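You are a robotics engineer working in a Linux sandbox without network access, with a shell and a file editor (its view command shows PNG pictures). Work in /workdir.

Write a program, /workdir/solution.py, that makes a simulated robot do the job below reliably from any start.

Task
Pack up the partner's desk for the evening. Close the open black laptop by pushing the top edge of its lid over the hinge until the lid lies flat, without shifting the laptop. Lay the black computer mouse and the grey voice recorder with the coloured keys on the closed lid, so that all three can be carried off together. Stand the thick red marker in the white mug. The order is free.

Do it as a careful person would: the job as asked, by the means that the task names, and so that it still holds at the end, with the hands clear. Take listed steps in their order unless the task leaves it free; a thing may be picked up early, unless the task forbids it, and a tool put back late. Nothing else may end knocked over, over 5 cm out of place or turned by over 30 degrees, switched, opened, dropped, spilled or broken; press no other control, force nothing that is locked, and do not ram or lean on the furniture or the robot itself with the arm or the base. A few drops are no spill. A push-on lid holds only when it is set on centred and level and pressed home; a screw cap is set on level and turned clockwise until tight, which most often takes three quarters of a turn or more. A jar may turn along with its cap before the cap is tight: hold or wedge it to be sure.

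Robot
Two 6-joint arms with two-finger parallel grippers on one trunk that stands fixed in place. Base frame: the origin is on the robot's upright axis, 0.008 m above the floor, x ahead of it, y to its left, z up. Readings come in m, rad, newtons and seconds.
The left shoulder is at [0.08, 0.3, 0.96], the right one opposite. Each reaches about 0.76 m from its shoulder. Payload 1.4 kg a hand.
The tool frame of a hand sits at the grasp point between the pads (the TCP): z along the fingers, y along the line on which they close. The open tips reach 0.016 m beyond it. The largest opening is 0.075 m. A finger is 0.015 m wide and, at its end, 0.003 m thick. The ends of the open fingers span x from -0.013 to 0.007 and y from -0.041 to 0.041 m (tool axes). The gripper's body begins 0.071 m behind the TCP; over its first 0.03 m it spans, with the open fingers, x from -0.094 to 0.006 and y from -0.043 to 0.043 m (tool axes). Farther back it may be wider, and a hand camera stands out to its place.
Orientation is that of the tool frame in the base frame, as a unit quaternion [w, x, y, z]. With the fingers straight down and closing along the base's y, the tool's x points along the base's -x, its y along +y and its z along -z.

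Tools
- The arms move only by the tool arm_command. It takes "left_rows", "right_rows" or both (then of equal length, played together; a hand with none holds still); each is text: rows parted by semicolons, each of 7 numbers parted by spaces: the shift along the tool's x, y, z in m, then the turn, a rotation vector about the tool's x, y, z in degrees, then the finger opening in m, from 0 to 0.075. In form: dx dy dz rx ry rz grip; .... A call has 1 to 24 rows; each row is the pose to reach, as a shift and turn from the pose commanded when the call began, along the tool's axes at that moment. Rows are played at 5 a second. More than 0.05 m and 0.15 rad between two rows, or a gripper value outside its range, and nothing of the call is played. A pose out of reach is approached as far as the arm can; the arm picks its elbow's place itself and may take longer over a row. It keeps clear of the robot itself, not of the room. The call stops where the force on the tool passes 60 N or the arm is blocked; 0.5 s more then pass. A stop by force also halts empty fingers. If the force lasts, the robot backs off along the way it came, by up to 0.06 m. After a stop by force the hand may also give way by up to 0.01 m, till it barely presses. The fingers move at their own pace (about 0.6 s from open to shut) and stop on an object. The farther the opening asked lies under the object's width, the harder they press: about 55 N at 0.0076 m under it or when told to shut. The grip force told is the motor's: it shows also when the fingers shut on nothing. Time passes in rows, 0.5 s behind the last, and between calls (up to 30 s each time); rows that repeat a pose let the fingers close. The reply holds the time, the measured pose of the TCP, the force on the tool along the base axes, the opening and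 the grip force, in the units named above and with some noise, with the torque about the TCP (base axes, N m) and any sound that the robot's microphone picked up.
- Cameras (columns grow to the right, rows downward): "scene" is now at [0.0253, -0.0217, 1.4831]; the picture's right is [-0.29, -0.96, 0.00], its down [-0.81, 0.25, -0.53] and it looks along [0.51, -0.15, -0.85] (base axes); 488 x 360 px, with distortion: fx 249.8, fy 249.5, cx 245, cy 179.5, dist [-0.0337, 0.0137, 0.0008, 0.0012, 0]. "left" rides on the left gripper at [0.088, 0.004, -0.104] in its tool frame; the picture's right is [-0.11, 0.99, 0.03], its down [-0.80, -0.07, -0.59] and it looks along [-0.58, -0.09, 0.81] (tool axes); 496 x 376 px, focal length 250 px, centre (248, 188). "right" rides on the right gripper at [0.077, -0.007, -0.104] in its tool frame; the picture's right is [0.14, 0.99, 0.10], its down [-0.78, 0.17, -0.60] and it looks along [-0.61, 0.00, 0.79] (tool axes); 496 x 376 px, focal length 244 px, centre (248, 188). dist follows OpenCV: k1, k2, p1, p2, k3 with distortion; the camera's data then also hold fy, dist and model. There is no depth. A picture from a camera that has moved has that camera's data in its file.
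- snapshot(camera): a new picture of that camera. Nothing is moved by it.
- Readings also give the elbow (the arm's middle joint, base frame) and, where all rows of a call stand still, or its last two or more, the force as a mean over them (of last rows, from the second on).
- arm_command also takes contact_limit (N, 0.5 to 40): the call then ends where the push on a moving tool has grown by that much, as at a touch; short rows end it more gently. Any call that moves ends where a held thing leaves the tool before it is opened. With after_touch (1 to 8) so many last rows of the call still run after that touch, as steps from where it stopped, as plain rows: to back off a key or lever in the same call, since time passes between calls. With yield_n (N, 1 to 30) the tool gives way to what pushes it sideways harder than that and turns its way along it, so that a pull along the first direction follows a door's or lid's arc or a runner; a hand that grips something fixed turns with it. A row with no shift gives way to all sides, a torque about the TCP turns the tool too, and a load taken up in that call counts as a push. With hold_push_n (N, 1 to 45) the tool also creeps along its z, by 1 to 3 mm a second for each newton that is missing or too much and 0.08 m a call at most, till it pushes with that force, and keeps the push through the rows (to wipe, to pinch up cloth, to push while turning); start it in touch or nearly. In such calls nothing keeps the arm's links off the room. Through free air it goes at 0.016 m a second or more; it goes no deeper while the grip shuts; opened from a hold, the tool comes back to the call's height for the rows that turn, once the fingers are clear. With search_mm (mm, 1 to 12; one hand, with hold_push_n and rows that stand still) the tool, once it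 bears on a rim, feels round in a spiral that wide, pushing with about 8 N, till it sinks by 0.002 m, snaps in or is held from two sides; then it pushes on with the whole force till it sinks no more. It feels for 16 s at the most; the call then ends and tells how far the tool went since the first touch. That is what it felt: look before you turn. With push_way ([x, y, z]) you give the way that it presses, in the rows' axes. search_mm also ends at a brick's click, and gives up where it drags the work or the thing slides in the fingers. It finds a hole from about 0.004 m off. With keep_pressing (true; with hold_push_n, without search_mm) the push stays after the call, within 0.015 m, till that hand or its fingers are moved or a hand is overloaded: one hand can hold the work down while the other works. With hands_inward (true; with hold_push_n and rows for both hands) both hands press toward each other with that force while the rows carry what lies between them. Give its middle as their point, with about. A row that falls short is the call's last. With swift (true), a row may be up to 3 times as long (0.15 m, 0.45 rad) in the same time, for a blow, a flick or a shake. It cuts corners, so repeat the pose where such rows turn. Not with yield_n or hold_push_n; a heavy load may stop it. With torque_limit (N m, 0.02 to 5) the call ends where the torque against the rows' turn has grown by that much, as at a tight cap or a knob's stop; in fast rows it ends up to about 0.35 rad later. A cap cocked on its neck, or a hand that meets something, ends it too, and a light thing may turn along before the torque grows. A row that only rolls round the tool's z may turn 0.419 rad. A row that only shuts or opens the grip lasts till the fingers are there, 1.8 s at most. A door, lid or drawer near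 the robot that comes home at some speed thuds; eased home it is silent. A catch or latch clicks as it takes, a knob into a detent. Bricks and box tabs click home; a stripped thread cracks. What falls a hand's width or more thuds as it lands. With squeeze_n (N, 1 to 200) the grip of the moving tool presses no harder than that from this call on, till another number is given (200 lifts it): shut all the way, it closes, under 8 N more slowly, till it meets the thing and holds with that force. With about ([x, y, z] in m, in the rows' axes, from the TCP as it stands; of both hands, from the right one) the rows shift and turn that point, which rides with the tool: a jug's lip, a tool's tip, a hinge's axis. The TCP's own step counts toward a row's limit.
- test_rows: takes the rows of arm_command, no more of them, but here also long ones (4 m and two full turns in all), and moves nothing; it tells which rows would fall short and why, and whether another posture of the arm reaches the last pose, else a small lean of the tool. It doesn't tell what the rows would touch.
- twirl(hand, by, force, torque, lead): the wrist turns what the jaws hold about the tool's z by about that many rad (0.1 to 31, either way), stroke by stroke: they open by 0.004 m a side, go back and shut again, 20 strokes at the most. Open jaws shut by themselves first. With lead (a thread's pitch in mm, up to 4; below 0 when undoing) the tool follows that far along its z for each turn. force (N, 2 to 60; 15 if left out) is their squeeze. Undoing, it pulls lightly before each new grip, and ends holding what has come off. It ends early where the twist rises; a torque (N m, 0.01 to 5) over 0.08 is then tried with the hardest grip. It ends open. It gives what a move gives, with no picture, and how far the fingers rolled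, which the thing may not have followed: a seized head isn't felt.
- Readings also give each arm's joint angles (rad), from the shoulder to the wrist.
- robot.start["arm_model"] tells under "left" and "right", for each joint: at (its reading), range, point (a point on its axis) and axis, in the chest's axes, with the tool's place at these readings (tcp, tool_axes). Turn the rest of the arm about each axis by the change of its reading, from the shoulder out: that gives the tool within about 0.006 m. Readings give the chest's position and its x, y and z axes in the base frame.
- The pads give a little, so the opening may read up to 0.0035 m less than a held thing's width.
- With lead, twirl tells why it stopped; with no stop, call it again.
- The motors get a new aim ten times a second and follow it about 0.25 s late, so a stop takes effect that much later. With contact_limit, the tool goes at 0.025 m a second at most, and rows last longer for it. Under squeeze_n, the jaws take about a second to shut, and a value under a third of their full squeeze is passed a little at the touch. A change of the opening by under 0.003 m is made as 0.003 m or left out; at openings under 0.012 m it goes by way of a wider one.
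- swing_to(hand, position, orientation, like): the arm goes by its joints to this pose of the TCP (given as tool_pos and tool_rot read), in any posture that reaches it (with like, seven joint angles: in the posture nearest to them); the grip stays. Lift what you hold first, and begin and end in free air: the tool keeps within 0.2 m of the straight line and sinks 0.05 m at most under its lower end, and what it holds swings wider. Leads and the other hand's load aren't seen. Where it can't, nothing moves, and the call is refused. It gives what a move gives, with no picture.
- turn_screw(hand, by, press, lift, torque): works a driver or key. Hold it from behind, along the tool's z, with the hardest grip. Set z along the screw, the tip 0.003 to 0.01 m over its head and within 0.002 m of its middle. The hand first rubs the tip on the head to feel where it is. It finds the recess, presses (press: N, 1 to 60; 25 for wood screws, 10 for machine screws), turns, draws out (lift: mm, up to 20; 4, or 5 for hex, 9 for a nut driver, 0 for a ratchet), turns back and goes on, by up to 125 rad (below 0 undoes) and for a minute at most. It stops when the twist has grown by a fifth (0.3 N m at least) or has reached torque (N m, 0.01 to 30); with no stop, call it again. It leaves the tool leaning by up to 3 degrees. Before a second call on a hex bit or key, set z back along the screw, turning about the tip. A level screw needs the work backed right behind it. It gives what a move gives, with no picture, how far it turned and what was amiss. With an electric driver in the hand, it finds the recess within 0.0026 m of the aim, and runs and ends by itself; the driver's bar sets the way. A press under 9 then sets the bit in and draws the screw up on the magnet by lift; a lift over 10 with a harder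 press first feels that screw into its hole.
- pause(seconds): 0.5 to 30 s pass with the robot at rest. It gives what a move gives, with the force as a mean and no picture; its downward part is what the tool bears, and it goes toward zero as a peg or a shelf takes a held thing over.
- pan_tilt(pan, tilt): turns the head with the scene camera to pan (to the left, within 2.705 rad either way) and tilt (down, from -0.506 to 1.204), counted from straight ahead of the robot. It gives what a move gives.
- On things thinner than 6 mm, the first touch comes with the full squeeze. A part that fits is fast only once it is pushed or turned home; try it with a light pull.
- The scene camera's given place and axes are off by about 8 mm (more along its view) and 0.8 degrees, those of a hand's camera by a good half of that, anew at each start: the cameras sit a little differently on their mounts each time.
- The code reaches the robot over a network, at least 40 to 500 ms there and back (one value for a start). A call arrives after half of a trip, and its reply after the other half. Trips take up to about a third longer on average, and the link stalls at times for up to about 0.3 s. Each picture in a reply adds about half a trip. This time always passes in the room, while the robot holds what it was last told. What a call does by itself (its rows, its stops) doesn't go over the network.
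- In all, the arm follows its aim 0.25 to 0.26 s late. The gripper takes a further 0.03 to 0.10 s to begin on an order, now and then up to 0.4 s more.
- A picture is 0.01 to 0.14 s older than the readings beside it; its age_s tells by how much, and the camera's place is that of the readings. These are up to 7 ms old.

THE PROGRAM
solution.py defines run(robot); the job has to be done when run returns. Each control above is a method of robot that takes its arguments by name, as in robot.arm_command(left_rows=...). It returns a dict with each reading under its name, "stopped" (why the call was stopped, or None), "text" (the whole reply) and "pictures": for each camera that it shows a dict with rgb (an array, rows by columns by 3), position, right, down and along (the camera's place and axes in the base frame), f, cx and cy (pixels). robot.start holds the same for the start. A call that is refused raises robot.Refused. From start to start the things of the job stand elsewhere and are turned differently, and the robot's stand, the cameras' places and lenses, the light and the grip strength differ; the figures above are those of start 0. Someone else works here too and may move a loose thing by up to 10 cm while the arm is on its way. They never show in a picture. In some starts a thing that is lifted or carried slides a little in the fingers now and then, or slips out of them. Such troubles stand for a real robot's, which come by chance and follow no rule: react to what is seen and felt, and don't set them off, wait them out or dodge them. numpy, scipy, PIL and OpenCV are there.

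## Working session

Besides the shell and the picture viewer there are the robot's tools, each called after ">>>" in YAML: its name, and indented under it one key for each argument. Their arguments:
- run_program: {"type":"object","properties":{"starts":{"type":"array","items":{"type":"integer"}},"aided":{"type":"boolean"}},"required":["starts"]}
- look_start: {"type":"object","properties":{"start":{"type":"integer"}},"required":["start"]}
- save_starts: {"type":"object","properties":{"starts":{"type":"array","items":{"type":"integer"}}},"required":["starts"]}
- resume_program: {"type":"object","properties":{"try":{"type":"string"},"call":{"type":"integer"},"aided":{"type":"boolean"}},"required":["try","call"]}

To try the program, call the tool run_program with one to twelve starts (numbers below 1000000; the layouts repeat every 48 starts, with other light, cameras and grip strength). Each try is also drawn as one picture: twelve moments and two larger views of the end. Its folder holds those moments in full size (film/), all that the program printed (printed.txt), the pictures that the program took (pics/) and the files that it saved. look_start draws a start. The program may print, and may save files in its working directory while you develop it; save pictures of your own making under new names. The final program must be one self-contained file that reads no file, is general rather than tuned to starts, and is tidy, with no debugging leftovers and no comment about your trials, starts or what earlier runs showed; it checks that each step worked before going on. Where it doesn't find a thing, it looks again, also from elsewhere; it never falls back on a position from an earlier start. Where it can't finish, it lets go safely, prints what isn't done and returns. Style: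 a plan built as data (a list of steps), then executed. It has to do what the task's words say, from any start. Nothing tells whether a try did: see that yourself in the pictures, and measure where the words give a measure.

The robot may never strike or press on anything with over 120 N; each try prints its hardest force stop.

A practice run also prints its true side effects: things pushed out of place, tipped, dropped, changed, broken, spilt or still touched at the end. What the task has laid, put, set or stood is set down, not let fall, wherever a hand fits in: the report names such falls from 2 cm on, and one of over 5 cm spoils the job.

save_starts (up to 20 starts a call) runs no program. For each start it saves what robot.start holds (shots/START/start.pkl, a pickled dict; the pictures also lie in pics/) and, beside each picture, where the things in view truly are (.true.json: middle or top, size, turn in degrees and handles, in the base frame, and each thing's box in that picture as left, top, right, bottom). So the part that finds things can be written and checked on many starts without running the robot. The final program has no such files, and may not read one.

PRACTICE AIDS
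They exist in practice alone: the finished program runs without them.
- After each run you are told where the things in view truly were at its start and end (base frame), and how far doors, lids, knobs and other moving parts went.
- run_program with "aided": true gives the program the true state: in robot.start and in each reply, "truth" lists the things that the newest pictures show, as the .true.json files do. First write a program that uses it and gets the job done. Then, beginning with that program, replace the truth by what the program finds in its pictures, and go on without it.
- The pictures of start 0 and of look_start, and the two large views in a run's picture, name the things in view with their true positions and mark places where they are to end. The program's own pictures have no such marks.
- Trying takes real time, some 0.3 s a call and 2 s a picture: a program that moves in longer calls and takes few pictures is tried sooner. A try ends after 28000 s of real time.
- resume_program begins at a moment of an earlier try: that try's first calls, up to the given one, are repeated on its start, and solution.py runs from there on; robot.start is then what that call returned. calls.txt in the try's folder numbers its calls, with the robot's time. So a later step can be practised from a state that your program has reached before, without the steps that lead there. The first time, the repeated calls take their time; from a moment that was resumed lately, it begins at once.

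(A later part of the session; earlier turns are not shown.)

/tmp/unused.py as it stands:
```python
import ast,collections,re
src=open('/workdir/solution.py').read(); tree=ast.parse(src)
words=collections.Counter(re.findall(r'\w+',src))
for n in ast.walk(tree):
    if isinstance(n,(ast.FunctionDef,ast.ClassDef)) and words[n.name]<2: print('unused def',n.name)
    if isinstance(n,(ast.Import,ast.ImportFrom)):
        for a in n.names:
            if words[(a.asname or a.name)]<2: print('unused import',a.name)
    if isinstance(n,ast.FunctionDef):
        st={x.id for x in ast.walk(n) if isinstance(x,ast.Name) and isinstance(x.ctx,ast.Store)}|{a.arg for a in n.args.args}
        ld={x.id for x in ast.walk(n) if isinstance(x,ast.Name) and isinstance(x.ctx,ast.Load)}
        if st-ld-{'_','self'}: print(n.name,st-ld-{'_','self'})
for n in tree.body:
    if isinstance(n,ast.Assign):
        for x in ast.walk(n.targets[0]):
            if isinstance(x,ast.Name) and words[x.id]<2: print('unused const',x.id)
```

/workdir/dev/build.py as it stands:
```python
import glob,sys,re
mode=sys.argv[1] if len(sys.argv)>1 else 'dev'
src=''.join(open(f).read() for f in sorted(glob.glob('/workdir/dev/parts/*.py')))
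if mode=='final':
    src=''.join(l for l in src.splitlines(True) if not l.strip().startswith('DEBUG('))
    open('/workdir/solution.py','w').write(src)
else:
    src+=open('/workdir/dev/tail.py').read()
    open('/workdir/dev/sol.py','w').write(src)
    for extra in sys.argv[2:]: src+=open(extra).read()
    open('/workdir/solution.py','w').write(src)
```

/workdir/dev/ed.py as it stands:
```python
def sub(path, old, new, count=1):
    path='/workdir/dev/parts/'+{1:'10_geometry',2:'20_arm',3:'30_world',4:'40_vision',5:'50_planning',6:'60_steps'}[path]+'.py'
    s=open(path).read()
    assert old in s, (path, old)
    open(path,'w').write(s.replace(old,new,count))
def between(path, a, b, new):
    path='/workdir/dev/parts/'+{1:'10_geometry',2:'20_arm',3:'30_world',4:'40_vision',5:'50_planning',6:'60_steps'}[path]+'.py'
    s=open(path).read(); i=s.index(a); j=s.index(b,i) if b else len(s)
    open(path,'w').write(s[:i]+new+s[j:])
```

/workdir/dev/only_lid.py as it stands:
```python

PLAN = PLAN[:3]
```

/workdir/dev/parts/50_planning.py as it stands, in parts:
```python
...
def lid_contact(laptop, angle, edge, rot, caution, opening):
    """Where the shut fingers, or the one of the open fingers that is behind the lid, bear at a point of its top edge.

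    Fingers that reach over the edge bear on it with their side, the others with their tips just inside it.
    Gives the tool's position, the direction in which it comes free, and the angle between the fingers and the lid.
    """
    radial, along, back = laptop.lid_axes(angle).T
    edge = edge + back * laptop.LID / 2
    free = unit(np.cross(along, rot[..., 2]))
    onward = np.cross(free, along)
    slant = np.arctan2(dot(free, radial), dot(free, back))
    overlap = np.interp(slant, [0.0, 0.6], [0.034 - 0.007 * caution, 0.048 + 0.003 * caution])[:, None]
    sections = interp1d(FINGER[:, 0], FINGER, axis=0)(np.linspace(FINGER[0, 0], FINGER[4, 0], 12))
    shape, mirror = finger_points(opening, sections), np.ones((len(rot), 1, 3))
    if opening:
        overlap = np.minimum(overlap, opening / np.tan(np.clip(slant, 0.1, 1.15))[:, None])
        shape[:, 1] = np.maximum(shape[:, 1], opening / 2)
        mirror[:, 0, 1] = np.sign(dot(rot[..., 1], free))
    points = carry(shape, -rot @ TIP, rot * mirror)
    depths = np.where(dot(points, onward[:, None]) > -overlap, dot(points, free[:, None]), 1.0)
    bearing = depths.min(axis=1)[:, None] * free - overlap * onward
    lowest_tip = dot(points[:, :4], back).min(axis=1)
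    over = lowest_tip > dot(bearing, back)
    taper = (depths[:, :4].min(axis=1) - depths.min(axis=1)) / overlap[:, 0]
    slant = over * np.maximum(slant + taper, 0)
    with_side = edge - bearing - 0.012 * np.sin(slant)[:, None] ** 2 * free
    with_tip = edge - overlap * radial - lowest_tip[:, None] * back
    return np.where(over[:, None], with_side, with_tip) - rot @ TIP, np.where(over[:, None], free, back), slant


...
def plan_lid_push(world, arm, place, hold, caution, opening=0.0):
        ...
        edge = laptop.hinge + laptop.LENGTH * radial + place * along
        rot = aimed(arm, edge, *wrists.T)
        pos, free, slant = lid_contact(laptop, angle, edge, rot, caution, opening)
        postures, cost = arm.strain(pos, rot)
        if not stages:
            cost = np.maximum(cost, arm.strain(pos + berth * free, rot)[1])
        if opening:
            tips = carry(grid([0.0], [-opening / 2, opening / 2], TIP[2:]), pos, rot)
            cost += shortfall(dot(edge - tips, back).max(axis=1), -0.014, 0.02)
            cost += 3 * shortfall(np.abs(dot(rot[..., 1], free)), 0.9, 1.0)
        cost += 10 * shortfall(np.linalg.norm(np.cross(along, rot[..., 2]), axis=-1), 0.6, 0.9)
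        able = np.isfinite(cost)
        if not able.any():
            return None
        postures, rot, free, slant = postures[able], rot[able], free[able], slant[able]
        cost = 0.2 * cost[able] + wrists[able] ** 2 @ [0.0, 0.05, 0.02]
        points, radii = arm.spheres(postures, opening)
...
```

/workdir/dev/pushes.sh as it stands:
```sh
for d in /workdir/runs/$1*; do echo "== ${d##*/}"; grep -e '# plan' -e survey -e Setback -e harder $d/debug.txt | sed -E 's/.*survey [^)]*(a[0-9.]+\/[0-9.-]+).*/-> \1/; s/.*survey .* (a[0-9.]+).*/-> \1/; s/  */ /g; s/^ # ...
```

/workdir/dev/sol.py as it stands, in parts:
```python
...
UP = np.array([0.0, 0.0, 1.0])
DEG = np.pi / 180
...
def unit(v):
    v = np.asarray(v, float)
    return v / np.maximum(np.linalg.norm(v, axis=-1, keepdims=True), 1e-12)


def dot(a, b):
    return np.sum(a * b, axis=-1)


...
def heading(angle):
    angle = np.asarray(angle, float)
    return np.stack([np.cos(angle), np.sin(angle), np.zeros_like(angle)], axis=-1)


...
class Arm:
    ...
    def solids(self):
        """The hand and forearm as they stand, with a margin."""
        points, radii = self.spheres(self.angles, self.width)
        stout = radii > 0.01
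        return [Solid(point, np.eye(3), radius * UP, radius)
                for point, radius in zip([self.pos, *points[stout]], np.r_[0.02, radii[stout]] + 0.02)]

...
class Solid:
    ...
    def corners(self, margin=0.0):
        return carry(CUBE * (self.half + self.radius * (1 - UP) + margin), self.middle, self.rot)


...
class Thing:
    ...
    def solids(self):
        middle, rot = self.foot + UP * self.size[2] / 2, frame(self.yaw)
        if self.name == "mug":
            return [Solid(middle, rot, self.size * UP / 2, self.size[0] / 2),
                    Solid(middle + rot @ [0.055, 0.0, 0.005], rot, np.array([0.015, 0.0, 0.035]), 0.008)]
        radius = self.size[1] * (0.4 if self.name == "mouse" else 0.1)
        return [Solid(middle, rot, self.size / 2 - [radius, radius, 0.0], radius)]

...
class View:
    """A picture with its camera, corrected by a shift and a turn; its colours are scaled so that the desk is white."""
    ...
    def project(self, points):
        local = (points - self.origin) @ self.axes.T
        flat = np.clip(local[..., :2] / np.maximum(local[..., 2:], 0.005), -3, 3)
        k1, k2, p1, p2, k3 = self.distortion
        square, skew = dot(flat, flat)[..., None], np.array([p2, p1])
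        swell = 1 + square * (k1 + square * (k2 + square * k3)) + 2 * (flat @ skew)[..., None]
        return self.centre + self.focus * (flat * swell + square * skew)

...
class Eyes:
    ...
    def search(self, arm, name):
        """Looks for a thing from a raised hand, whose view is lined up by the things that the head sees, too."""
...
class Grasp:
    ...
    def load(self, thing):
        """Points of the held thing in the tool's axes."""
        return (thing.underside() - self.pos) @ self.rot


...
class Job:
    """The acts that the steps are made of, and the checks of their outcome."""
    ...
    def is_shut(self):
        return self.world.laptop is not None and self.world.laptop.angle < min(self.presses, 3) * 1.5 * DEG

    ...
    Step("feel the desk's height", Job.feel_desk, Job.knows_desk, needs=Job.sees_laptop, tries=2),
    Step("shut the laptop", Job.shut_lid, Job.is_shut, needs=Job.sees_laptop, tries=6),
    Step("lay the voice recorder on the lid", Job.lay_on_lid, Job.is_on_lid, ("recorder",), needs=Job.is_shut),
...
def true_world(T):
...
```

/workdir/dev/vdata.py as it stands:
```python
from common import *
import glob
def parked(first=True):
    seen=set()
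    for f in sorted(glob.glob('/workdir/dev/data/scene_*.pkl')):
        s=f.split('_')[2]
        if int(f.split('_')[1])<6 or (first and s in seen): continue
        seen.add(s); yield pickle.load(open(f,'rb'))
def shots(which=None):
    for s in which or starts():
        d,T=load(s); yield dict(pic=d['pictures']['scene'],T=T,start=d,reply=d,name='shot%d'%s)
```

```bash
cd /workdir/dev; cat > /tmp/b.py <<'EOF'
import sys,re,glob; sys.path.insert(0,'/workdir/dev')
from feas import *
rows={}
for d in sorted(glob.glob('/workdir/runs/03[3-9]*')+glob.glob('/workdir/runs/04[0-58]*')):
    try: t=open(d+'/debug.txt').read()
    except: continue
    m=re.search(r'survey L\((-?\d+),(-?\d+),(-?\d+)\|(-?\d+) a([\d.]+)/([\d.]+)\)[^\n]*\n\s*# STEP shut',t)
    if not m: continue
    s=int(d.split('start')[1]); T=load(s%48)[1]; L=true_world(T).laptop
    dx,dy,dz,_,a,b=map(float,m.groups())
    f=dot(np.array([dx,dy,0]),heading(L.yaw))
    rows[s]=(dot(heading(L.yaw),unit(-L.foot*(1-UP))),a-b,f-242*(a-b)*DEG)
print(' '.join('%d:%.2f/%.1f/%.0f'%(s,*r) for s,r in sorted(rows.items(),key=lambda x:x[1][0])))
EOF
python3 /tmp/b.py; python3 - <<'EOF'
import pickle,cv2,numpy as np
from sol import *
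log=pickle.load(open('/workdir/runs/048_start104/log.pkl','rb'))
r=log[33][2]; p=r['pictures']['scene']; w=true_world({t['name']:t for t in r['truth']})
v=View(p,np.zeros(6),w.desk,6); im=cv2.resize(p['rgb'],None,fx=6,fy=6,interpolation=cv2.INTER_CUBIC)[...,::-1].copy()
for s in w.laptop.solids():
    for q in v.project(s.corners()): cv2.circle(im,tuple(map(int,q)),2,(0,255,0),-1)
q=v.project(w.laptop.hinge).astype(int); cv2.imwrite('/tmp/a.png',im[max(q[1]-480,0):q[1]+380,q[0]-480:q[0]+520])
EOF
```

```text
50:-0.87/0.5/-1 81:-0.84/-0.1/-1 129:-0.84/0.9/-4 63:-0.83/0.9/-0 67:-0.69/-0.2/0 115:-0.69/0.8/-5 163:-0.69/-0.1/-3 19:-0.69/0.3/-5 25:-0.64/-1.1/3 20:-0.19/-3.5/12 31:0.07/-2.5/5 9:0.07/-1.6/3 57:0.07/-2.0/5 76:0.09/-0.8/4 11:0.13/-2.0/10 14:0.14/-2.3/11 55:0.15/0.4/-7 27:0.15/0.0/-1 23:0.18/-2.4/8 24:0.20/-1.9/9 17:0.24/-1.4/4 49:0.25/-0.2/-1 48:0.25/-2.9/16 13:0.30/-1.2/-1 60:0.32/-0.5/1 30:0.33/-1.9/4 22:0.37/-2.1/2 77:0.42/-1.6/9 54:0.48/-0.4/-4 18:0.56/-3.2/11 10:0.56/0.3/-4 32:0.83/-2.9/10 80:0.83/-1.5/3 21:0.86/-3.8/14 51:0.90/-0.6/3 56:0.94/-4.6/19 104:0.94/-4.5/19 64:0.96/-2.4/7 112:0.96/-2.4/6 52:0.96/-0.2/-4 74:0.98/-1.7/3 53:0.99/-2.3/6 101:0.99/2.2/-22
```

View /tmp/a.png

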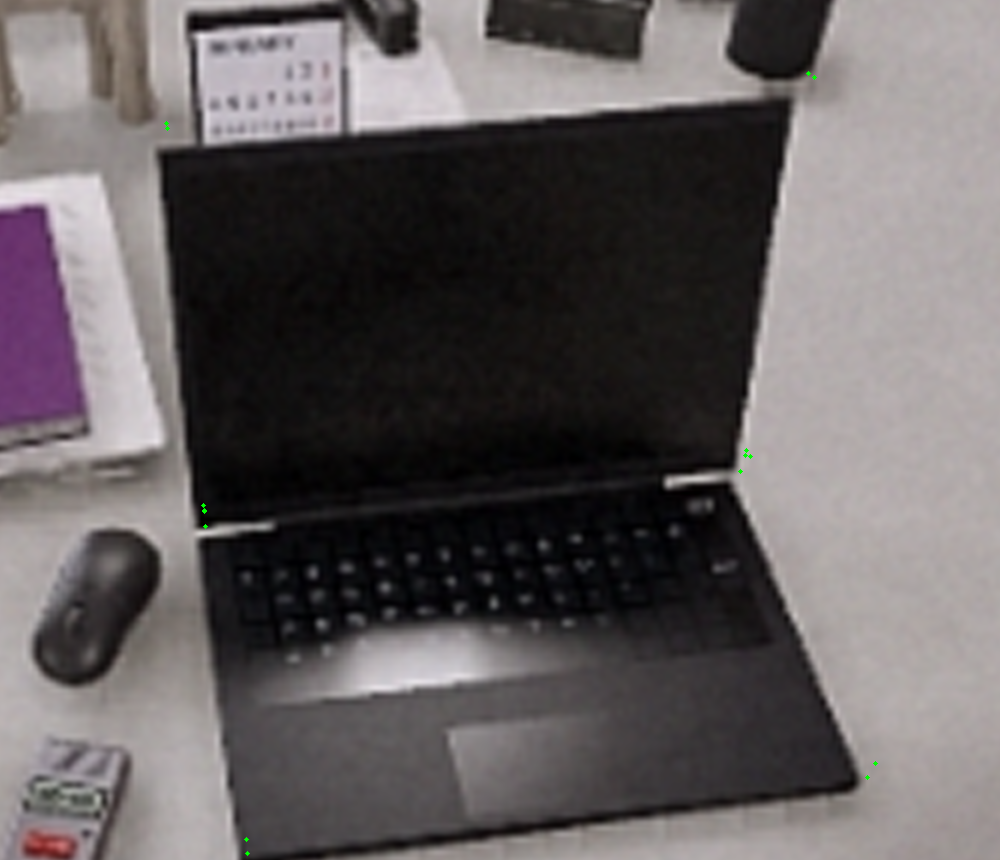

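```bash
cd /workdir/dev; python3 - <<'EOF'
from ed import *
sub(5,'opening / np.tan(np.clip(slant, 0.1, 1.15))[:, None])','opening / np.tan(np.clip(slant, 0.1, 1.1))[:, None] + 0.006 * caution)')
sub(5,'.max(axis=1), -0.014, 0.02)','.max(axis=1), -0.018 - 0.006 * caution, 0.02)')
sub(6,'min(self.presses, 3) * 1.5 * DEG','min(self.presses, 4) * 2 * DEG')
sub(6,'needs=Job.sees_laptop, tries=6)','needs=Job.sees_laptop, tries=8)')
EOF
python3 build.py dev only_lid.py
```

```text
(no output)
```

>>> run_program:
  starts: [104,152,200,99,117,128,148,170]
  aided: true

```text
start 104: the program ran to its end; ended at 722 s after 461 calls; force stops 0; side effects: none; picture: runs/049_start104/film.png
truly, at the start (base frame, m): partner laptop lid middle [0.741, -0.101, 0.897], turned to 105.0 degrees (shut 0.0, open 105.0); computer mouse middle [0.625, 0.131, 0.78], turned 71.0 degrees; partner laptop middle [0.589, -0.122, 0.767], turned -82.0 degrees; voice recorder middle [0.452, 0.141, 0.77], turned -100.0 degrees; marker middle [0.422, 0.315, 0.768], turned -117.0 degrees; mug middle [0.593, 0.291, 0.807], turned 78.0 degrees; voice recorder play key middle [0.405, 0.15, 0.783], slid to -0.0 (shut 0.0, open 0.002); voice recorder stop key middle [0.426, 0.146, 0.783], slid to -0.0 (shut 0.0, open 0.002); voice recorder record key middle [0.448, 0.142, 0.783], slid to -0.0 (shut 0.0, open 0.002); partner laptop print key middle [0.654, -0.264, 0.774], slid to -0.0 (shut 0.0, open 0.002); partner laptop power key middle [0.706, -0.256, 0.774], slid to -0.0 (shut 0.0, open 0.002); summons sheet middle [0.765, 0.515, 0.76], its own corners [[0.599, 0.591, 0.76], [0.638, 0.384, 0.76], [0.93, 0.44, 0.76], [0.891, 0.646, 0.76]], 100% lying open
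truly, at the end (base frame, m): partner laptop lid middle [0.582, -0.128, 0.781], turned to -0.0 degrees (shut 0.0, open 105.0); computer mouse middle [0.625, 0.131, 0.78], turned 71.0 degrees; partner laptop middle [0.583, -0.128, 0.767], turned -84.0 degrees; voice recorder middle [0.452, 0.141, 0.77], turned -100.0 degrees; marker middle [0.422, 0.315, 0.768], turned -117.0 degrees; mug middle [0.593, 0.291, 0.807], turned 78.0 degrees; voice recorder play key middle [0.405, 0.15, 0.783], slid to -0.0 (shut 0.0, open 0.002); voice recorder stop key middle [0.426, 0.146, 0.783], slid to -0.0 (shut 0.0, open 0.002); voice recorder record key middle [0.448, 0.142, 0.783], slid to -0.0 (shut 0.0, open 0.002)
truly, parts that move: partner laptop lid turns from 0 (shut) to 105 (open) degrees: 105 at the start, -0 to 105 on the way, -0 at the end; voice recorder play key slides from 0 (shut) to 2 (open) mm: -0 at the start, -0 to -0 on the way, -0 at the end; voice recorder stop key slides from 0 (shut) to 2 (open) mm: -0 at the start, -0 to -0 on the way, -0 at the end; voice recorder record key slides from 0 (shut) to 2 (open) mm: -0 at the start, -0 to -0 on the way, -0 at the end; partner laptop print key slides from 0 (shut) to 2 (open) mm: -0 at the start, -0 to -0 on the way, -0 at the end; partner laptop power key slides from 0 (shut) to 2 (open) mm: -0 at the start, -0 to -0 on the way, -0 at the end
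Setback: the fingers slipped off the lid
Setback: the fingers slipped off the lid
Setback: the left arm did not get to where it was sent
Setback: stopped in row 8 (right hand): the arm was blocked (hand on something outside); the commanded pose is now the measured one
Setback: stopped in row 8 (right hand): the arm was blocked (hand on something outside); the commanded pose is now the measured one
Setback: the left arm did not get to where it was sent
The desk is packed up.

start 152: the program ran to its end; ended at 233 s after 171 calls; force stops 0; side effects: none; picture: runs/049_start152/film.png
truly, at the start (base frame, m): partner laptop lid middle [0.741, -0.101, 0.897], turned to 105.0 degrees (shut 0.0, open 105.0); computer mouse middle [0.625, 0.131, 0.78], turned 71.0 degrees; partner laptop middle [0.589, -0.122, 0.767], turned -82.0 degrees; voice recorder middle [0.452, 0.141, 0.77], turned -100.0 degrees; marker middle [0.422, 0.315, 0.768], turned -117.0 degrees; mug middle [0.593, 0.291, 0.807], turned 78.0 degrees; voice recorder play key middle [0.405, 0.15, 0.783], slid to -0.0 (shut 0.0, open 0.002); voice recorder stop key middle [0.426, 0.146, 0.783], slid to -0.0 (shut 0.0, open 0.002); voice recorder record key middle [0.448, 0.142, 0.783], slid to -0.0 (shut 0.0, open 0.002); partner laptop print key middle [0.654, -0.264, 0.774], slid to -0.0 (shut 0.0, open 0.002); partner laptop power key middle [0.706, -0.256, 0.774], slid to -0.0 (shut 0.0, open 0.002); summons sheet middle [0.765, 0.515, 0.76], its own corners [[0.599, 0.591, 0.76], [0.638, 0.384, 0.76], [0.93, 0.44, 0.76], [0.891, 0.646, 0.76]], 100% lying open
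truly, at the end (base frame, m): partner laptop lid middle [0.589, -0.122, 0.781], turned to -0.0 degrees (shut 0.0, open 105.0); computer mouse middle [0.625, 0.131, 0.78], turned 71.0 degrees; partner laptop middle [0.59, -0.122, 0.767], turned -82.0 degrees; voice recorder middle [0.452, 0.141, 0.77], turned -100.0 degrees; marker middle [0.422, 0.315, 0.768], turned -117.0 degrees; mug middle [0.593, 0.291, 0.807], turned 78.0 degrees; voice recorder play key middle [0.405, 0.15, 0.783], slid to -0.0 (shut 0.0, open 0.002); voice recorder stop key middle [0.426, 0.146, 0.783], slid to -0.0 (shut 0.0, open 0.002); voice recorder record key middle [0.448, 0.142, 0.783], slid to -0.0 (shut 0.0, open 0.002)
truly, parts that move: partner laptop lid turns from 0 (shut) to 105 (open) degrees: 105 at the start, -0 to 105.1 on the way, -0 at the end; voice recorder play key slides from 0 (shut) to 2 (open) mm: -0 at the start, -0 to -0 on the way, -0 at the end; voice recorder stop key slides from 0 (shut) to 2 (open) mm: -0 at the start, -0 to -0 on the way, -0 at the end; voice recorder record key slides from 0 (shut) to 2 (open) mm: -0 at the start, -0 to -0 on the way, -0 at the end; partner laptop print key slides from 0 (shut) to 2 (open) mm: -0 at the start, -0 to -0 on the way, -0 at the end; partner laptop power key slides from 0 (shut) to 2 (open) mm: -0 at the start, -0 to -0 on the way, -0 at the end
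The desk is packed up.

start 200: the program ran to its end; ended at 252 s after 178 calls; force stops 0; side effects: none; picture: runs/049_start200/film.png
truly, at the start (base frame, m): partner laptop lid middle [0.741, -0.101, 0.897], turned to 105.0 degrees (shut 0.0, open 105.0); computer mouse middle [0.625, 0.131, 0.78], turned 71.0 degrees; partner laptop middle [0.589, -0.122, 0.767], turned -82.0 degrees; voice recorder middle [0.452, 0.141, 0.77], turned -100.0 degrees; marker middle [0.422, 0.315, 0.768], turned -117.0 degrees; mug middle [0.593, 0.291, 0.807], turned 78.0 degrees; voice recorder play key middle [0.405, 0.15, 0.783], slid to -0.0 (shut 0.0, open 0.002); voice recorder stop key middle [0.426, 0.146, 0.783], slid to -0.0 (shut 0.0, open 0.002); voice recorder record key middle [0.448, 0.142, 0.783], slid to -0.0 (shut 0.0, open 0.002); partner laptop print key middle [0.654, -0.264, 0.774], slid to -0.0 (shut 0.0, open 0.002); partner laptop power key middle [0.706, -0.256, 0.774], slid to -0.0 (shut 0.0, open 0.002); summons sheet middle [0.765, 0.515, 0.76], its own corners [[0.599, 0.591, 0.76], [0.638, 0.384, 0.76], [0.93, 0.44, 0.76], [0.891, 0.646, 0.76]], 100% lying open
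truly, at the end (base frame, m): partner laptop lid middle [0.589, -0.122, 0.781], turned to -0.0 degrees (shut 0.0, open 105.0); computer mouse middle [0.625, 0.131, 0.78], turned 71.0 degrees; partner laptop middle [0.59, -0.122, 0.767], turned -82.0 degrees; voice recorder middle [0.452, 0.141, 0.77], turned -100.0 degrees; marker middle [0.422, 0.315, 0.768], turned -117.0 degrees; mug middle [0.593, 0.291, 0.807], turned 78.0 degrees; voice recorder play key middle [0.405, 0.15, 0.783], slid to -0.0 (shut 0.0, open 0.002); voice recorder stop key middle [0.426, 0.146, 0.783], slid to -0.0 (shut 0.0, open 0.002); voice recorder record key middle [0.448, 0.142, 0.783], slid to -0.0 (shut 0.0, open 0.002)
truly, parts that move: partner laptop lid turns from 0 (shut) to 105 (open) degrees: 105 at the start, -0 to 105.1 on the way, -0 at the end; voice recorder play key slides from 0 (shut) to 2 (open) mm: -0 at the start, -0 to -0 on the way, -0 at the end; voice recorder stop key slides from 0 (shut) to 2 (open) mm: -0 at the start, -0 to -0 on the way, -0 at the end; voice recorder record key slides from 0 (shut) to 2 (open) mm: -0 at the start, -0 to -0 on the way, -0 at the end; partner laptop print key slides from 0 (shut) to 2 (open) mm: -0 at the start, -0 to -0 on the way, -0 at the end; partner laptop power key slides from 0 (shut) to 2 (open) mm: -0 at the start, -0 to -0 on the way, -0 at the end
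The desk is packed up.

start 99: the program ran to its end; ended at 242 s after 167 calls; force stops 0; side effects: none; picture: runs/049_start99/film.png
truly, at the start (base frame, m): partner laptop lid middle [0.609, -0.326, 0.885], turned to 105.0 degrees (shut 0.0, open 105.0); computer mouse middle [0.611, -0.034, 0.768], turned -83.0 degrees; partner laptop middle [0.458, -0.305, 0.755], turned -98.0 degrees; voice recorder middle [0.435, 0.058, 0.758], turned 133.0 degrees; marker middle [0.436, 0.341, 0.756], turned -87.0 degrees; mug middle [0.625, 0.204, 0.795], turned 63.0 degrees; partner laptop print key middle [0.48, -0.459, 0.762], slid to -0.0 (shut 0.0, open 0.002); partner laptop power key middle [0.533, -0.466, 0.762], slid to -0.0 (shut 0.0, open 0.002); voice recorder play key middle [0.47, 0.091, 0.771], slid to -0.0 (shut 0.0, open 0.002); voice recorder stop key middle [0.454, 0.076, 0.771], slid to -0.0 (shut 0.0, open 0.002); voice recorder record key middle [0.438, 0.06, 0.771], slid to -0.0 (shut 0.0, open 0.002); summons sheet middle [0.792, 0.442, 0.748], its own corners [[0.634, 0.533, 0.748], [0.654, 0.324, 0.748], [0.95, 0.351, 0.748], [0.93, 0.56, 0.748]], 100% lying open
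truly, at the end (base frame, m): partner laptop lid middle [0.457, -0.305, 0.769], turned to -0.0 degrees (shut 0.0, open 105.0); computer mouse middle [0.611, -0.034, 0.768], turned -83.0 degrees; partner laptop middle [0.458, -0.305, 0.755], turned -98.0 degrees; voice recorder middle [0.435, 0.058, 0.758], turned 133.0 degrees; marker middle [0.436, 0.341, 0.756], turned -87.0 degrees; mug middle [0.625, 0.204, 0.795], turned 63.0 degrees
truly, parts that move: partner laptop lid turns from 0 (shut) to 105 (open) degrees: 105 at the start, -0 to 105 on the way, -0 at the end; partner laptop print key slides from 0 (shut) to 2 (open) mm: -0 at the start, -0 to -0 on the way, -0 at the end; partner laptop power key slides from 0 (shut) to 2 (open) mm: -0 at the start, -0 to -0 on the way, -0 at the end; voice recorder play key slides from 0 (shut) to 2 (open) mm: -0 at the start, -0 to -0 on the way, -0 at the end; voice recorder stop key slides from 0 (shut) to 2 (open) mm: -0 at the start, -0 to -0 on the way, -0 at the end; voice recorder record key slides from 0 (shut) to 2 (open) mm: -0 at the start, -0 to -0 on the way, -0 at the end
The desk is packed up.

start 117: the program ran to its end; ended at 229 s after 210 calls; force stops 0; side effects: none; picture: runs/049_start117/film.png
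truly, at the start (base frame, m): partner laptop lid middle [0.693, -0.198, 0.883], turned to 105.0 degrees (shut 0.0, open 105.0); computer mouse middle [0.633, 0.208, 0.765], turned -70.0 degrees; partner laptop middle [0.576, -0.099, 0.753], turned -130.0 degrees; voice recorder middle [0.478, 0.187, 0.757], turned -105.0 degrees; marker middle [0.492, 0.392, 0.755], turned -179.0 degrees; mug middle [0.631, 0.365, 0.793], turned 101.0 degrees; voice recorder play key middle [0.432, 0.2, 0.77], slid to -0.0 (shut 0.0, open 0.002); voice recorder stop key middle [0.453, 0.194, 0.77], slid to -0.0 (shut 0.0, open 0.002); partner laptop print key middle [0.513, -0.241, 0.76], slid to -0.0 (shut 0.0, open 0.002); voice recorder record key middle [0.474, 0.188, 0.77], slid to -0.0 (shut 0.0, open 0.002); partner laptop power key middle [0.553, -0.275, 0.76], slid to -0.0 (shut 0.0, open 0.002)
truly, at the end (base frame, m): partner laptop lid middle [0.575, -0.098, 0.767], turned to -0.0 degrees (shut 0.0, open 105.0); computer mouse middle [0.633, 0.208, 0.765], turned -70.0 degrees; partner laptop middle [0.576, -0.098, 0.753], turned -130.0 degrees; voice recorder middle [0.478, 0.187, 0.757], turned -105.0 degrees; marker middle [0.492, 0.392, 0.755], turned -179.0 degrees; mug middle [0.631, 0.365, 0.793], turned 101.0 degrees; voice recorder play key middle [0.432, 0.2, 0.77], slid to -0.0 (shut 0.0, open 0.002); voice recorder stop key middle [0.453, 0.194, 0.77], slid to -0.0 (shut 0.0, open 0.002); voice recorder record key middle [0.474, 0.188, 0.77], slid to -0.0 (shut 0.0, open 0.002)
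truly, parts that move: partner laptop lid turns from 0 (shut) to 105 (open) degrees: 105 at the start, -0 to 105 on the way, -0 at the end; voice recorder play key slides from 0 (shut) to 2 (open) mm: -0 at the start, -0 to -0 on the way, -0 at the end; voice recorder stop key slides from 0 (shut) to 2 (open) mm: -0 at the start, -0 to -0 on the way, -0 at the end; partner laptop print key slides from 0 (shut) to 2 (open) mm: -0 at the start, -0 to -0 on the way, -0 at the end; voice recorder record key slides from 0 (shut) to 2 (open) mm: -0 at the start, -0 to -0 on the way, -0 at the end; partner laptop power key slides from 0 (shut) to 2 (open) mm: -0 at the start, -0 to -0 on the way, -0 at the end
The desk is packed up.

start 128: the program ran to its end; ended at 226 s after 169 calls; force stops 0; side effects: none; picture: runs/049_start128/film.png
truly, at the start (base frame, m): partner laptop lid middle [0.592, -0.272, 0.88], turned to 103.9 degrees (shut 0.0, open 105.0); computer mouse middle [0.571, 0.053, 0.761], turned -48.0 degrees; partner laptop middle [0.442, -0.279, 0.75], turned -88.0 degrees; voice recorder middle [0.366, -0.021, 0.753], turned 93.0 degrees; marker middle [0.4, 0.294, 0.751], turned 43.0 degrees; mug middle [0.561, 0.211, 0.79], turned 146.0 degrees; partner laptop print key middle [0.491, -0.426, 0.756], slid to -0.0 (shut 0.0, open 0.002); partner laptop power key middle [0.545, -0.424, 0.756], slid to -0.0 (shut 0.0, open 0.002); voice recorder stop key middle [0.392, -0.02, 0.766], slid to -0.0 (shut 0.0, open 0.002); voice recorder record key middle [0.37, -0.021, 0.766], slid to -0.0 (shut 0.0, open 0.002); voice recorder play key middle [0.414, -0.019, 0.766], slid to -0.0 (shut 0.0, open 0.002); summons sheet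 middle [0.731, 0.425, 0.742], its own corners [[0.57, 0.51, 0.743], [0.597, 0.302, 0.743], [0.891, 0.339, 0.743], [0.865, 0.548, 0.742]], 100% lying open; costs sheet middle [0.782, -0.226, 0.743], its own corners [[0.825, -0.146, 0.742], [0.721, -0.159, 0.742], [0.74, -0.306, 0.742], [0.844, -0.293, 0.742]], 100% lying open
truly, at the end (base frame, m): partner laptop lid middle [0.441, -0.279, 0.764], turned to -0.0 degrees (shut 0.0, open 105.0); computer mouse middle [0.571, 0.053, 0.761], turned -48.0 degrees; partner laptop middle [0.442, -0.279, 0.75], turned -88.0 degrees; voice recorder middle [0.366, -0.021, 0.753], turned 93.0 degrees; marker middle [0.4, 0.294, 0.751], turned 43.0 degrees; mug middle [0.561, 0.211, 0.79], turned 146.0 degrees
truly, parts that move: partner laptop lid turns from 0 (shut) to 105 (open) degrees: 103.9 at the start, -0 to 104 on the way, -0 at the end; partner laptop print key slides from 0 (shut) to 2 (open) mm: -0 at the start, -0 to -0 on the way, -0 at the end; partner laptop power key slides from 0 (shut) to 2 (open) mm: -0 at the start, -0 to -0 on the way, -0 at the end; voice recorder stop key slides from 0 (shut) to 2 (open) mm: -0 at the start, -0 to -0 on the way, -0 at the end; voice recorder record key slides from 0 (shut) to 2 (open) mm: -0 at the start, -0 to -0 on the way, -0 at the end; voice recorder play key slides from 0 (shut) to 2 (open) mm: -0 at the start, -0 to -0 on the way, -0 at the end
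The desk is packed up.

start 148: the program ran to its end; ended at 211 s after 144 calls; force stops 0; side effects: none; picture: runs/049_start148/film.png
truly, at the start (base frame, m): partner laptop lid middle [0.682, -0.181, 0.898], turned to 101.5 degrees (shut 0.0, open 105.0); computer mouse middle [0.642, 0.173, 0.776], turned 101.0 degrees; partner laptop middle [0.536, -0.175, 0.766], turned -92.0 degrees; voice recorder middle [0.458, 0.126, 0.769], turned 97.0 degrees; marker middle [0.517, 0.249, 0.767], turned -71.0 degrees; mug middle [0.624, 0.305, 0.806], turned 178.0 degrees; partner laptop print key middle [0.574, -0.326, 0.772], slid to -0.0 (shut 0.0, open 0.002); voice recorder record key middle [0.462, 0.127, 0.782], slid to -0.0 (shut 0.0, open 0.002); voice recorder stop key middle [0.483, 0.13, 0.782], slid to -0.0 (shut 0.0, open 0.002); voice recorder play key middle [0.505, 0.132, 0.782], slid to -0.0 (shut 0.0, open 0.002); partner laptop power key middle [0.628, -0.328, 0.772], slid to -0.0 (shut 0.0, open 0.002)
truly, at the end (base frame, m): partner laptop lid middle [0.535, -0.175, 0.78], turned to -0.0 degrees (shut 0.0, open 105.0); computer mouse middle [0.642, 0.173, 0.776], turned 101.0 degrees; partner laptop middle [0.536, -0.175, 0.766], turned -92.0 degrees; voice recorder middle [0.458, 0.126, 0.769], turned 97.0 degrees; marker middle [0.517, 0.249, 0.767], turned -71.0 degrees; mug middle [0.624, 0.305, 0.806], turned 178.0 degrees; voice recorder record key middle [0.462, 0.127, 0.782], slid to -0.0 (shut 0.0, open 0.002)
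truly, parts that move: partner laptop lid turns from 0 (shut) to 105 (open) degrees: 101.5 at the start, -0 to 101.8 on the way, -0 at the end; partner laptop print key slides from 0 (shut) to 2 (open) mm: -0 at the start, -0 to -0 on the way, -0 at the end; voice recorder record key slides from 0 (shut) to 2 (open) mm: -0 at the start, -0 to -0 on the way, -0 at the end; voice recorder stop key slides from 0 (shut) to 2 (open) mm: -0 at the start, -0 to -0 on the way, -0 at the end; voice recorder play key slides from 0 (shut) to 2 (open) mm: -0 at the start, -0 to -0 on the way, -0 at the end; partner laptop power key slides from 0 (shut) to 2 (open) mm: -0 at the start, -0 to -0 on the way, -0 at the end
The desk is packed up.

start 170: the program ran to its end; ended at 248 s after 178 calls; force stops 0; side effects: none; picture: runs/049_start170/film.png
truly, at the start (base frame, m): partner laptop lid middle [0.643, -0.196, 0.88], turned to 103.4 degrees (shut 0.0, open 105.0); computer mouse middle [0.645, 0.114, 0.762], turned -12.0 degrees; partner laptop middle [0.495, -0.173, 0.749], turned -99.0 degrees; voice recorder middle [0.469, 0.096, 0.752], turned 69.0 degrees; marker middle [0.472, 0.242, 0.75], turned -69.0 degrees; mug middle [0.581, 0.28, 0.789], turned -100.0 degrees; partner laptop print key middle [0.515, -0.328, 0.756], slid to -0.0 (shut 0.0, open 0.002); partner laptop power key middle [0.568, -0.336, 0.756], slid to -0.0 (shut 0.0, open 0.002); voice recorder record key middle [0.473, 0.095, 0.765], slid to -0.0 (shut 0.0, open 0.002); voice recorder stop key middle [0.494, 0.087, 0.765], slid to -0.0 (shut 0.0, open 0.002); voice recorder play key middle [0.514, 0.079, 0.765], slid to -0.0 (shut 0.0, open 0.002)
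truly, at the end (base frame, m): partner laptop lid middle [0.494, -0.173, 0.763], turned to -0.0 degrees (shut 0.0, open 105.0); computer mouse middle [0.645, 0.114, 0.762], turned -12.0 degrees; partner laptop middle [0.495, -0.173, 0.749], turned -99.0 degrees; voice recorder middle [0.469, 0.096, 0.752], turned 69.0 degrees; marker middle [0.472, 0.242, 0.75], turned -69.0 degrees; mug middle [0.581, 0.28, 0.789], turned -100.0 degrees
truly, parts that move: partner laptop lid turns from 0 (shut) to 105 (open) degrees: 103.4 at the start, -0 to 103.5 on the way, -0 at the end; partner laptop print key slides from 0 (shut) to 2 (open) mm: -0 at the start, -0 to -0 on the way, -0 at the end; partner laptop power key slides from 0 (shut) to 2 (open) mm: -0 at the start, -0 to -0 on the way, -0 at the end; voice recorder record key slides from 0 (shut) to 2 (open) mm: -0 at the start, -0 to -0 on the way, -0 at the end; voice recorder stop key slides from 0 (shut) to 2 (open) mm: -0 at the start, -0 to -0 on the way, -0 at the end; voice recorder play key slides from 0 (shut) to 2 (open) mm: -0 at the start, -0 to -0 on the way, -0 at the end
The desk is packed up.
```

```bash
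cd /workdir; bash dev/pushes.sh 049 | grep -v '^$' | sed 's/ plan //; s/\[.*\]//' | cut -c1-130
```

```text
== 049_start104
left 0.075 1.598  !the fingers slipped off the  -> a100.0/104.6 
left 0.075 2.1103  !the fingers slipped off the  -> a99.1/103.7 
left 0.075 2.6387  !the left arm did not get to  -> a79.5/81.9 
right 0.0 1.8153  h20:80.5 h24:78.4 !stopped in row 8 (right hand -> a73.8/75.7 
right 0.0 1.4921  h20:72.4 h24:70.9 !stopped in row 8 (right hand -> a67.3/69.0 
right 0.0 0.9813  !the left arm did not get to  -> a47.6/48.7 
left 0.0 0.4414 None -> a0.0/-0.0 
== 049_start117
right 0.0 0.9295  h29:87.7 h33:77.2 h31:63.0 h35:48.4 -> a40.2/39.8 
right 0.0 0.2108 None -> a0.0/-0.0 
== 049_start128
right 0.075 0.9724  -> a73.9/74.7 
right 0.0 0.6131  -> a38.7/38.0 
right 0.0 0.2332 None -> a0.0/-0.0 
== 049_start148
right 0.075 1.4767  -> a66.8/67.4 
right 0.0 0.6858  -> a36.2/36.1 
right 0.0 0.2456 None -> a0.0/-0.0 
== 049_start152
left 0.075 1.749  -> a70.7/72.1 
right 0.0 1.1127  -> a37.9/37.8 
right 0.0 0.3211 None -> a0.0/-0.0 
== 049_start170
right 0.075 1.171  -> a72.1/73.2 
right 0.0 0.5915  -> a34.1/34.2 
right 0.0 0.2059 None -> a0.0/-0.0 
== 049_start200
left 0.075 1.7677  -> a71.1/72.7 
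right 0.0 1.0523  -> a35.2/34.7 
right 0.0 0.3005 None -> a0.0/-0.0 
== 049_start99
right 0.075 1.0336  -> a73.9/74.6 
right 0.0 0.6729  -> a41.3/40.9 
right 0.0 0.2359 None -> a0.0/-0.0 
```

```bash
cd /workdir/dev && ls parts && wc -l parts/* && python3 build.py final && cd /workdir && awk 'length>120' solution.py; python3 /tmp/unused.py; grep -i -n -e debug -e truth solution.py; python3 -c "import solution"; wc -l solution.py; ls runs | tail -20
```

```text
10_geometry.py
20_arm.py
30_world.py
40_vision.py
50_planning.py
60_steps.py
  147 parts/10_geometry.py
  222 parts/20_arm.py
  161 parts/30_world.py
  383 parts/40_vision.py
  576 parts/50_planning.py
  432 parts/60_steps.py
 1921 total
unused def run
1893 solution.py
047_start101
047_start104
047_start108
047_start112
047_start122
047_start124
047_start125
047_start130
047_start96
048_start101
048_start104
048_start112
049_start104
049_start117
049_start128
049_start148
049_start152
049_start170
049_start200
049_start99
```

```bash
cd /workdir/runs/047_start101 && ls && cat printed.txt | tail -30 && tail -80 debug.txt | cut -c1-220
```

```text
calls.txt
debug.txt
film
film.png
fit_293_recorder.jpg
fit_295_recorder.jpg
fit_297_recorder.jpg
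fit_325_mouse.jpg
fit_328_mouse.jpg
fit_330_mouse.jpg
fit_352_mouse.jpg
fit_354_mouse.jpg
fit_356_mouse.jpg
fit_390_marker.jpg
fit_392_marker.jpg
fit_397_marker.jpg
log.pkl
pics
printed.txt
solution.py
Setback: the right arm did not get to where it was sent
The desk is packed up.
  #    cand recorder 0.8 [ 0.5  -0.19]
  #    cand mug [0.9  0.47]
  #    red in mug 0.0
  #    cand marker 0.52 [0.56 0.26]
  #    cand mouse 0.36 [ 0.45 -0.36]
  # survey lap(461,-259,754|162) rec(498,-186,778|343) mug(667,183,754|40) mar(555,258,754|157) mou(453,-363,778|68) a3.3
  # STEP stand the marker in the mug
  # marker cost 8.385 pick 5.2157
  # grasp left tilt 15 lean -6 None
  #    snap 390 left
  # inspect marker [0.61] [-0.1 21.3  1.8] 1.2 mar(555,279,756|158)
  #    snap 392 left
  # inspect marker [0.54] [ 5.1 23.   3. ] 0.8 mar(560,281,757|158)
  #    snap 397 left
  # inspect marker [0.56] [ 4.4 20.7  2.1] 0.5 mar(559,278,756|157)
  #    sink [ 2.5 -0.4 19.5] 9
  #    sink [ 2.1 -2.   7.8] 0
  #    sink [ 1.5 -2.4  4.3] 0
  #    sink [ 3.  -2.1  1.6] 2
  #    sink [ 4.9 -1.8  0.3] 6
  #    sink [ 7.3 -1.8 -0.9] 10
  # down -0.0009
  # grip 0.0148 [ 0.8 -0.6 -0.7]
  #    snap 415 scene
  #    cand mug [0.93 0.49]
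  #    snap 418 scene
  #    cand mug [0.92 0.45]
  # mug mug(689,171,754|320) [0. 0. 0.] tip True [-10. -24.  -0.]
  #    sink [  0.5  -0.7 121.9] 16
  #    sink [-1.000e-01 -6.000e-01  1.147e+02] 0
  #    sink [  0.5   0.2 100.2] 0
  #    sink [ 0.1  0.3 90.1] 0
  #    sink [ 1.   0.1 76.9] 0
  #    sink [-0.9  0.2 64.5] 0
  #    sink [-0.4  0.4 50.4] 0
  #    sink [-1.1  0.4 35.6] 0
  #    sink [-1.2  0.3 30.1] 0
  #    sink [ 0.1  0.1 25.7] 0
  #    sink [-0.2 -0.8 21.3] 0
  #    sink [ 0.1 -0.1 15.6] 0
  #    sink [ 0.7 -0.  12.2] 0
  #    sink [ 1.1 -0.3 12.1] 5
  #    sink [ 2.6  0.1 11.8] 10
  # in mug 0.0118 0.0146
  #    snap 440 scene
  #    cand laptop known 0.47256353 3.6025
  #    cand recorder 0.02 [ 0.5  -0.19]
  #    cand recorder 0.8 [ 0.5  -0.19]
  #    cand mug [0.96 0.49]
  #    red in mug 0.21836014
  #    cand mouse 0.4 [ 0.45 -0.37]
  # survey lap(461,-259,754|162) rec(498,-186,778|343) mug(697,174,754|300) mar(697,174,754|300) mou(451,-368,778|55) a3.6
  # STEP shut the laptop
  # plan right 0.1866 None
  # miss -0.0013
  #    lid 3 [2. 2.] [-0. -0. -2.] 1 None
  #    lid 1 [3. 3.] [ 0.  0. -1.] 0 None
  #    lid 0 [9. 6.] [-0. -0. -2.] 0 None
  #    lid 0 [9. 7.] [-1. -0. -5.] 1 None
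  #    lid 0 [9. 7.] [-1. -0. -7.] 2 None
  #    lid 0 [9. 7.] [ -1.  -0. -10.] 3 None
  #    lid 0 [9. 7.] [ -1.  -0. -13.] 4 None
  #    lid 0 [10.  7.] [ -1.  -0. -15.] 5 None
  #    lid 0 [10.  7.] [ -0.  -0. -18.] 6 None
  #    lid 0 [10.  8.] [ -1.  -0. -20.] 7 None
  #    lid 0 [10.  8.] [ -1.  -0. -23.] 8 None
  #    lid 0 [10.  8.] [ -1.  -0. -25.] 9 None
  #    lid 0 [10.  8.] [ -1.  -0. -28.] 10 None
  #    lid 0 [11.  8.] [ -0.  -0. -29.] 11 None
  #    lid 0 [13. 10.] [ -1.  -0. -32.] 12 None
  #    lid 0 [14. 11.] [ -1.  -1. -34.] 13 None
  #    snap 481 scene
  #    cand laptop known 0.4710645 2.3659
  #    cand recorder 0.02 [ 0.5  -0.18]
  #    cand recorder 0.8 [ 0.5  -0.19]
  #    cand mug [0.95 0.46]
  #    red in mug 0.2201571
  #    cand mouse 0.4 [ 0.46 -0.37]
  # survey lap(461,-259,754|162) rec(498,-186,778|342) mug(697,174,754|300) mar(697,174,754|300) mou(455,-370,778|51) a2.4
The desk is packed up.
```

```bash
cd /workdir/runs/ && ls 048_start101; cat 048_start101/printed.txt | tail; ls 047_start101/pics | tail -20; grep -n "survey\|STEP\|mug mug" 047_start101/debug.txt | cut -c1-200
```

```text
calls.txt
debug.txt
film
film.png
log.pkl
pics
printed.txt
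solution.py
The desk is packed up.
392_right.json
392_right.png
394_right.json
394_right.png
422_scene.json
422_scene.png
430_left.json
430_left.png
432_left.json
432_left.png
437_left.json
437_left.png
456_scene.json
456_scene.png
459_scene.json
459_scene.png
481_scene.json
481_scene.png
523_scene.json
523_scene.png
1:  # STEP find the laptop
10:  # survey lap(463,-262,750|162) rec(485,46,750|103) mug(670,183,750|40) mar(559,259,750|158) mou(679,22,750|13) a105.9
11:  # STEP feel the desk's height
43:  # survey lap(461,-260,754|162) rec(480,46,754|107) mug(669,184,754|330) mar(556,258,754|158) mou(676,22,754|13) a104.8
44:  # STEP shut the laptop
96:  # survey lap(462,-260,754|162) rec(479,45,754|110) mug(669,184,754|330) mar(554,258,754|156) mou(675,22,754|13) a63.2
97:  # STEP shut the laptop
129:  # survey lap(461,-259,754|162) rec(480,46,754|107) mug(667,184,754|40) mar(555,258,754|157) mou(675,22,754|13) a42.5
130:  # STEP shut the laptop
165:  # survey lap(461,-259,754|162) rec(483,47,754|102) mug(669,184,754|330) mar(555,258,754|157) mou(676,22,754|14) a2.3
166:  # STEP shut the laptop
189:  # survey lap(461,-259,754|162) rec(480,46,754|105) mug(667,183,754|40) mar(555,258,754|157) mou(676,22,754|14) a1.7
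190:  # STEP lay the voice recorder on the lid
221:  # survey lap(461,-259,754|162) rec(498,-186,778|342) mug(667,183,754|40) mar(557,257,754|157) mou(676,21,754|14) a2.5
222:  # STEP lay the mouse on the lid
246:  # survey lap(461,-259,754|162) rec(498,-186,778|342) mug(669,184,754|330) mar(555,258,754|157) mou(612,61,754|0) a2.4
247:  # STEP lay the mouse on the lid
279:  # survey lap(461,-259,754|162) rec(498,-186,778|343) mug(667,183,754|40) mar(555,258,754|157) mou(453,-363,778|68) a3.3
280:  # STEP stand the marker in the mug
301:  # mug mug(689,171,754|320) [0. 0. 0.] tip True [-10. -24.  -0.]
325:  # survey lap(461,-259,754|162) rec(498,-186,778|343) mug(697,174,754|300) mar(697,174,754|300) mou(451,-368,778|55) a3.6
326:  # STEP shut the laptop
352:  # survey lap(461,-259,754|162) rec(498,-186,778|342) mug(697,174,754|300) mar(697,174,754|300) mou(455,-370,778|51) a2.4
```

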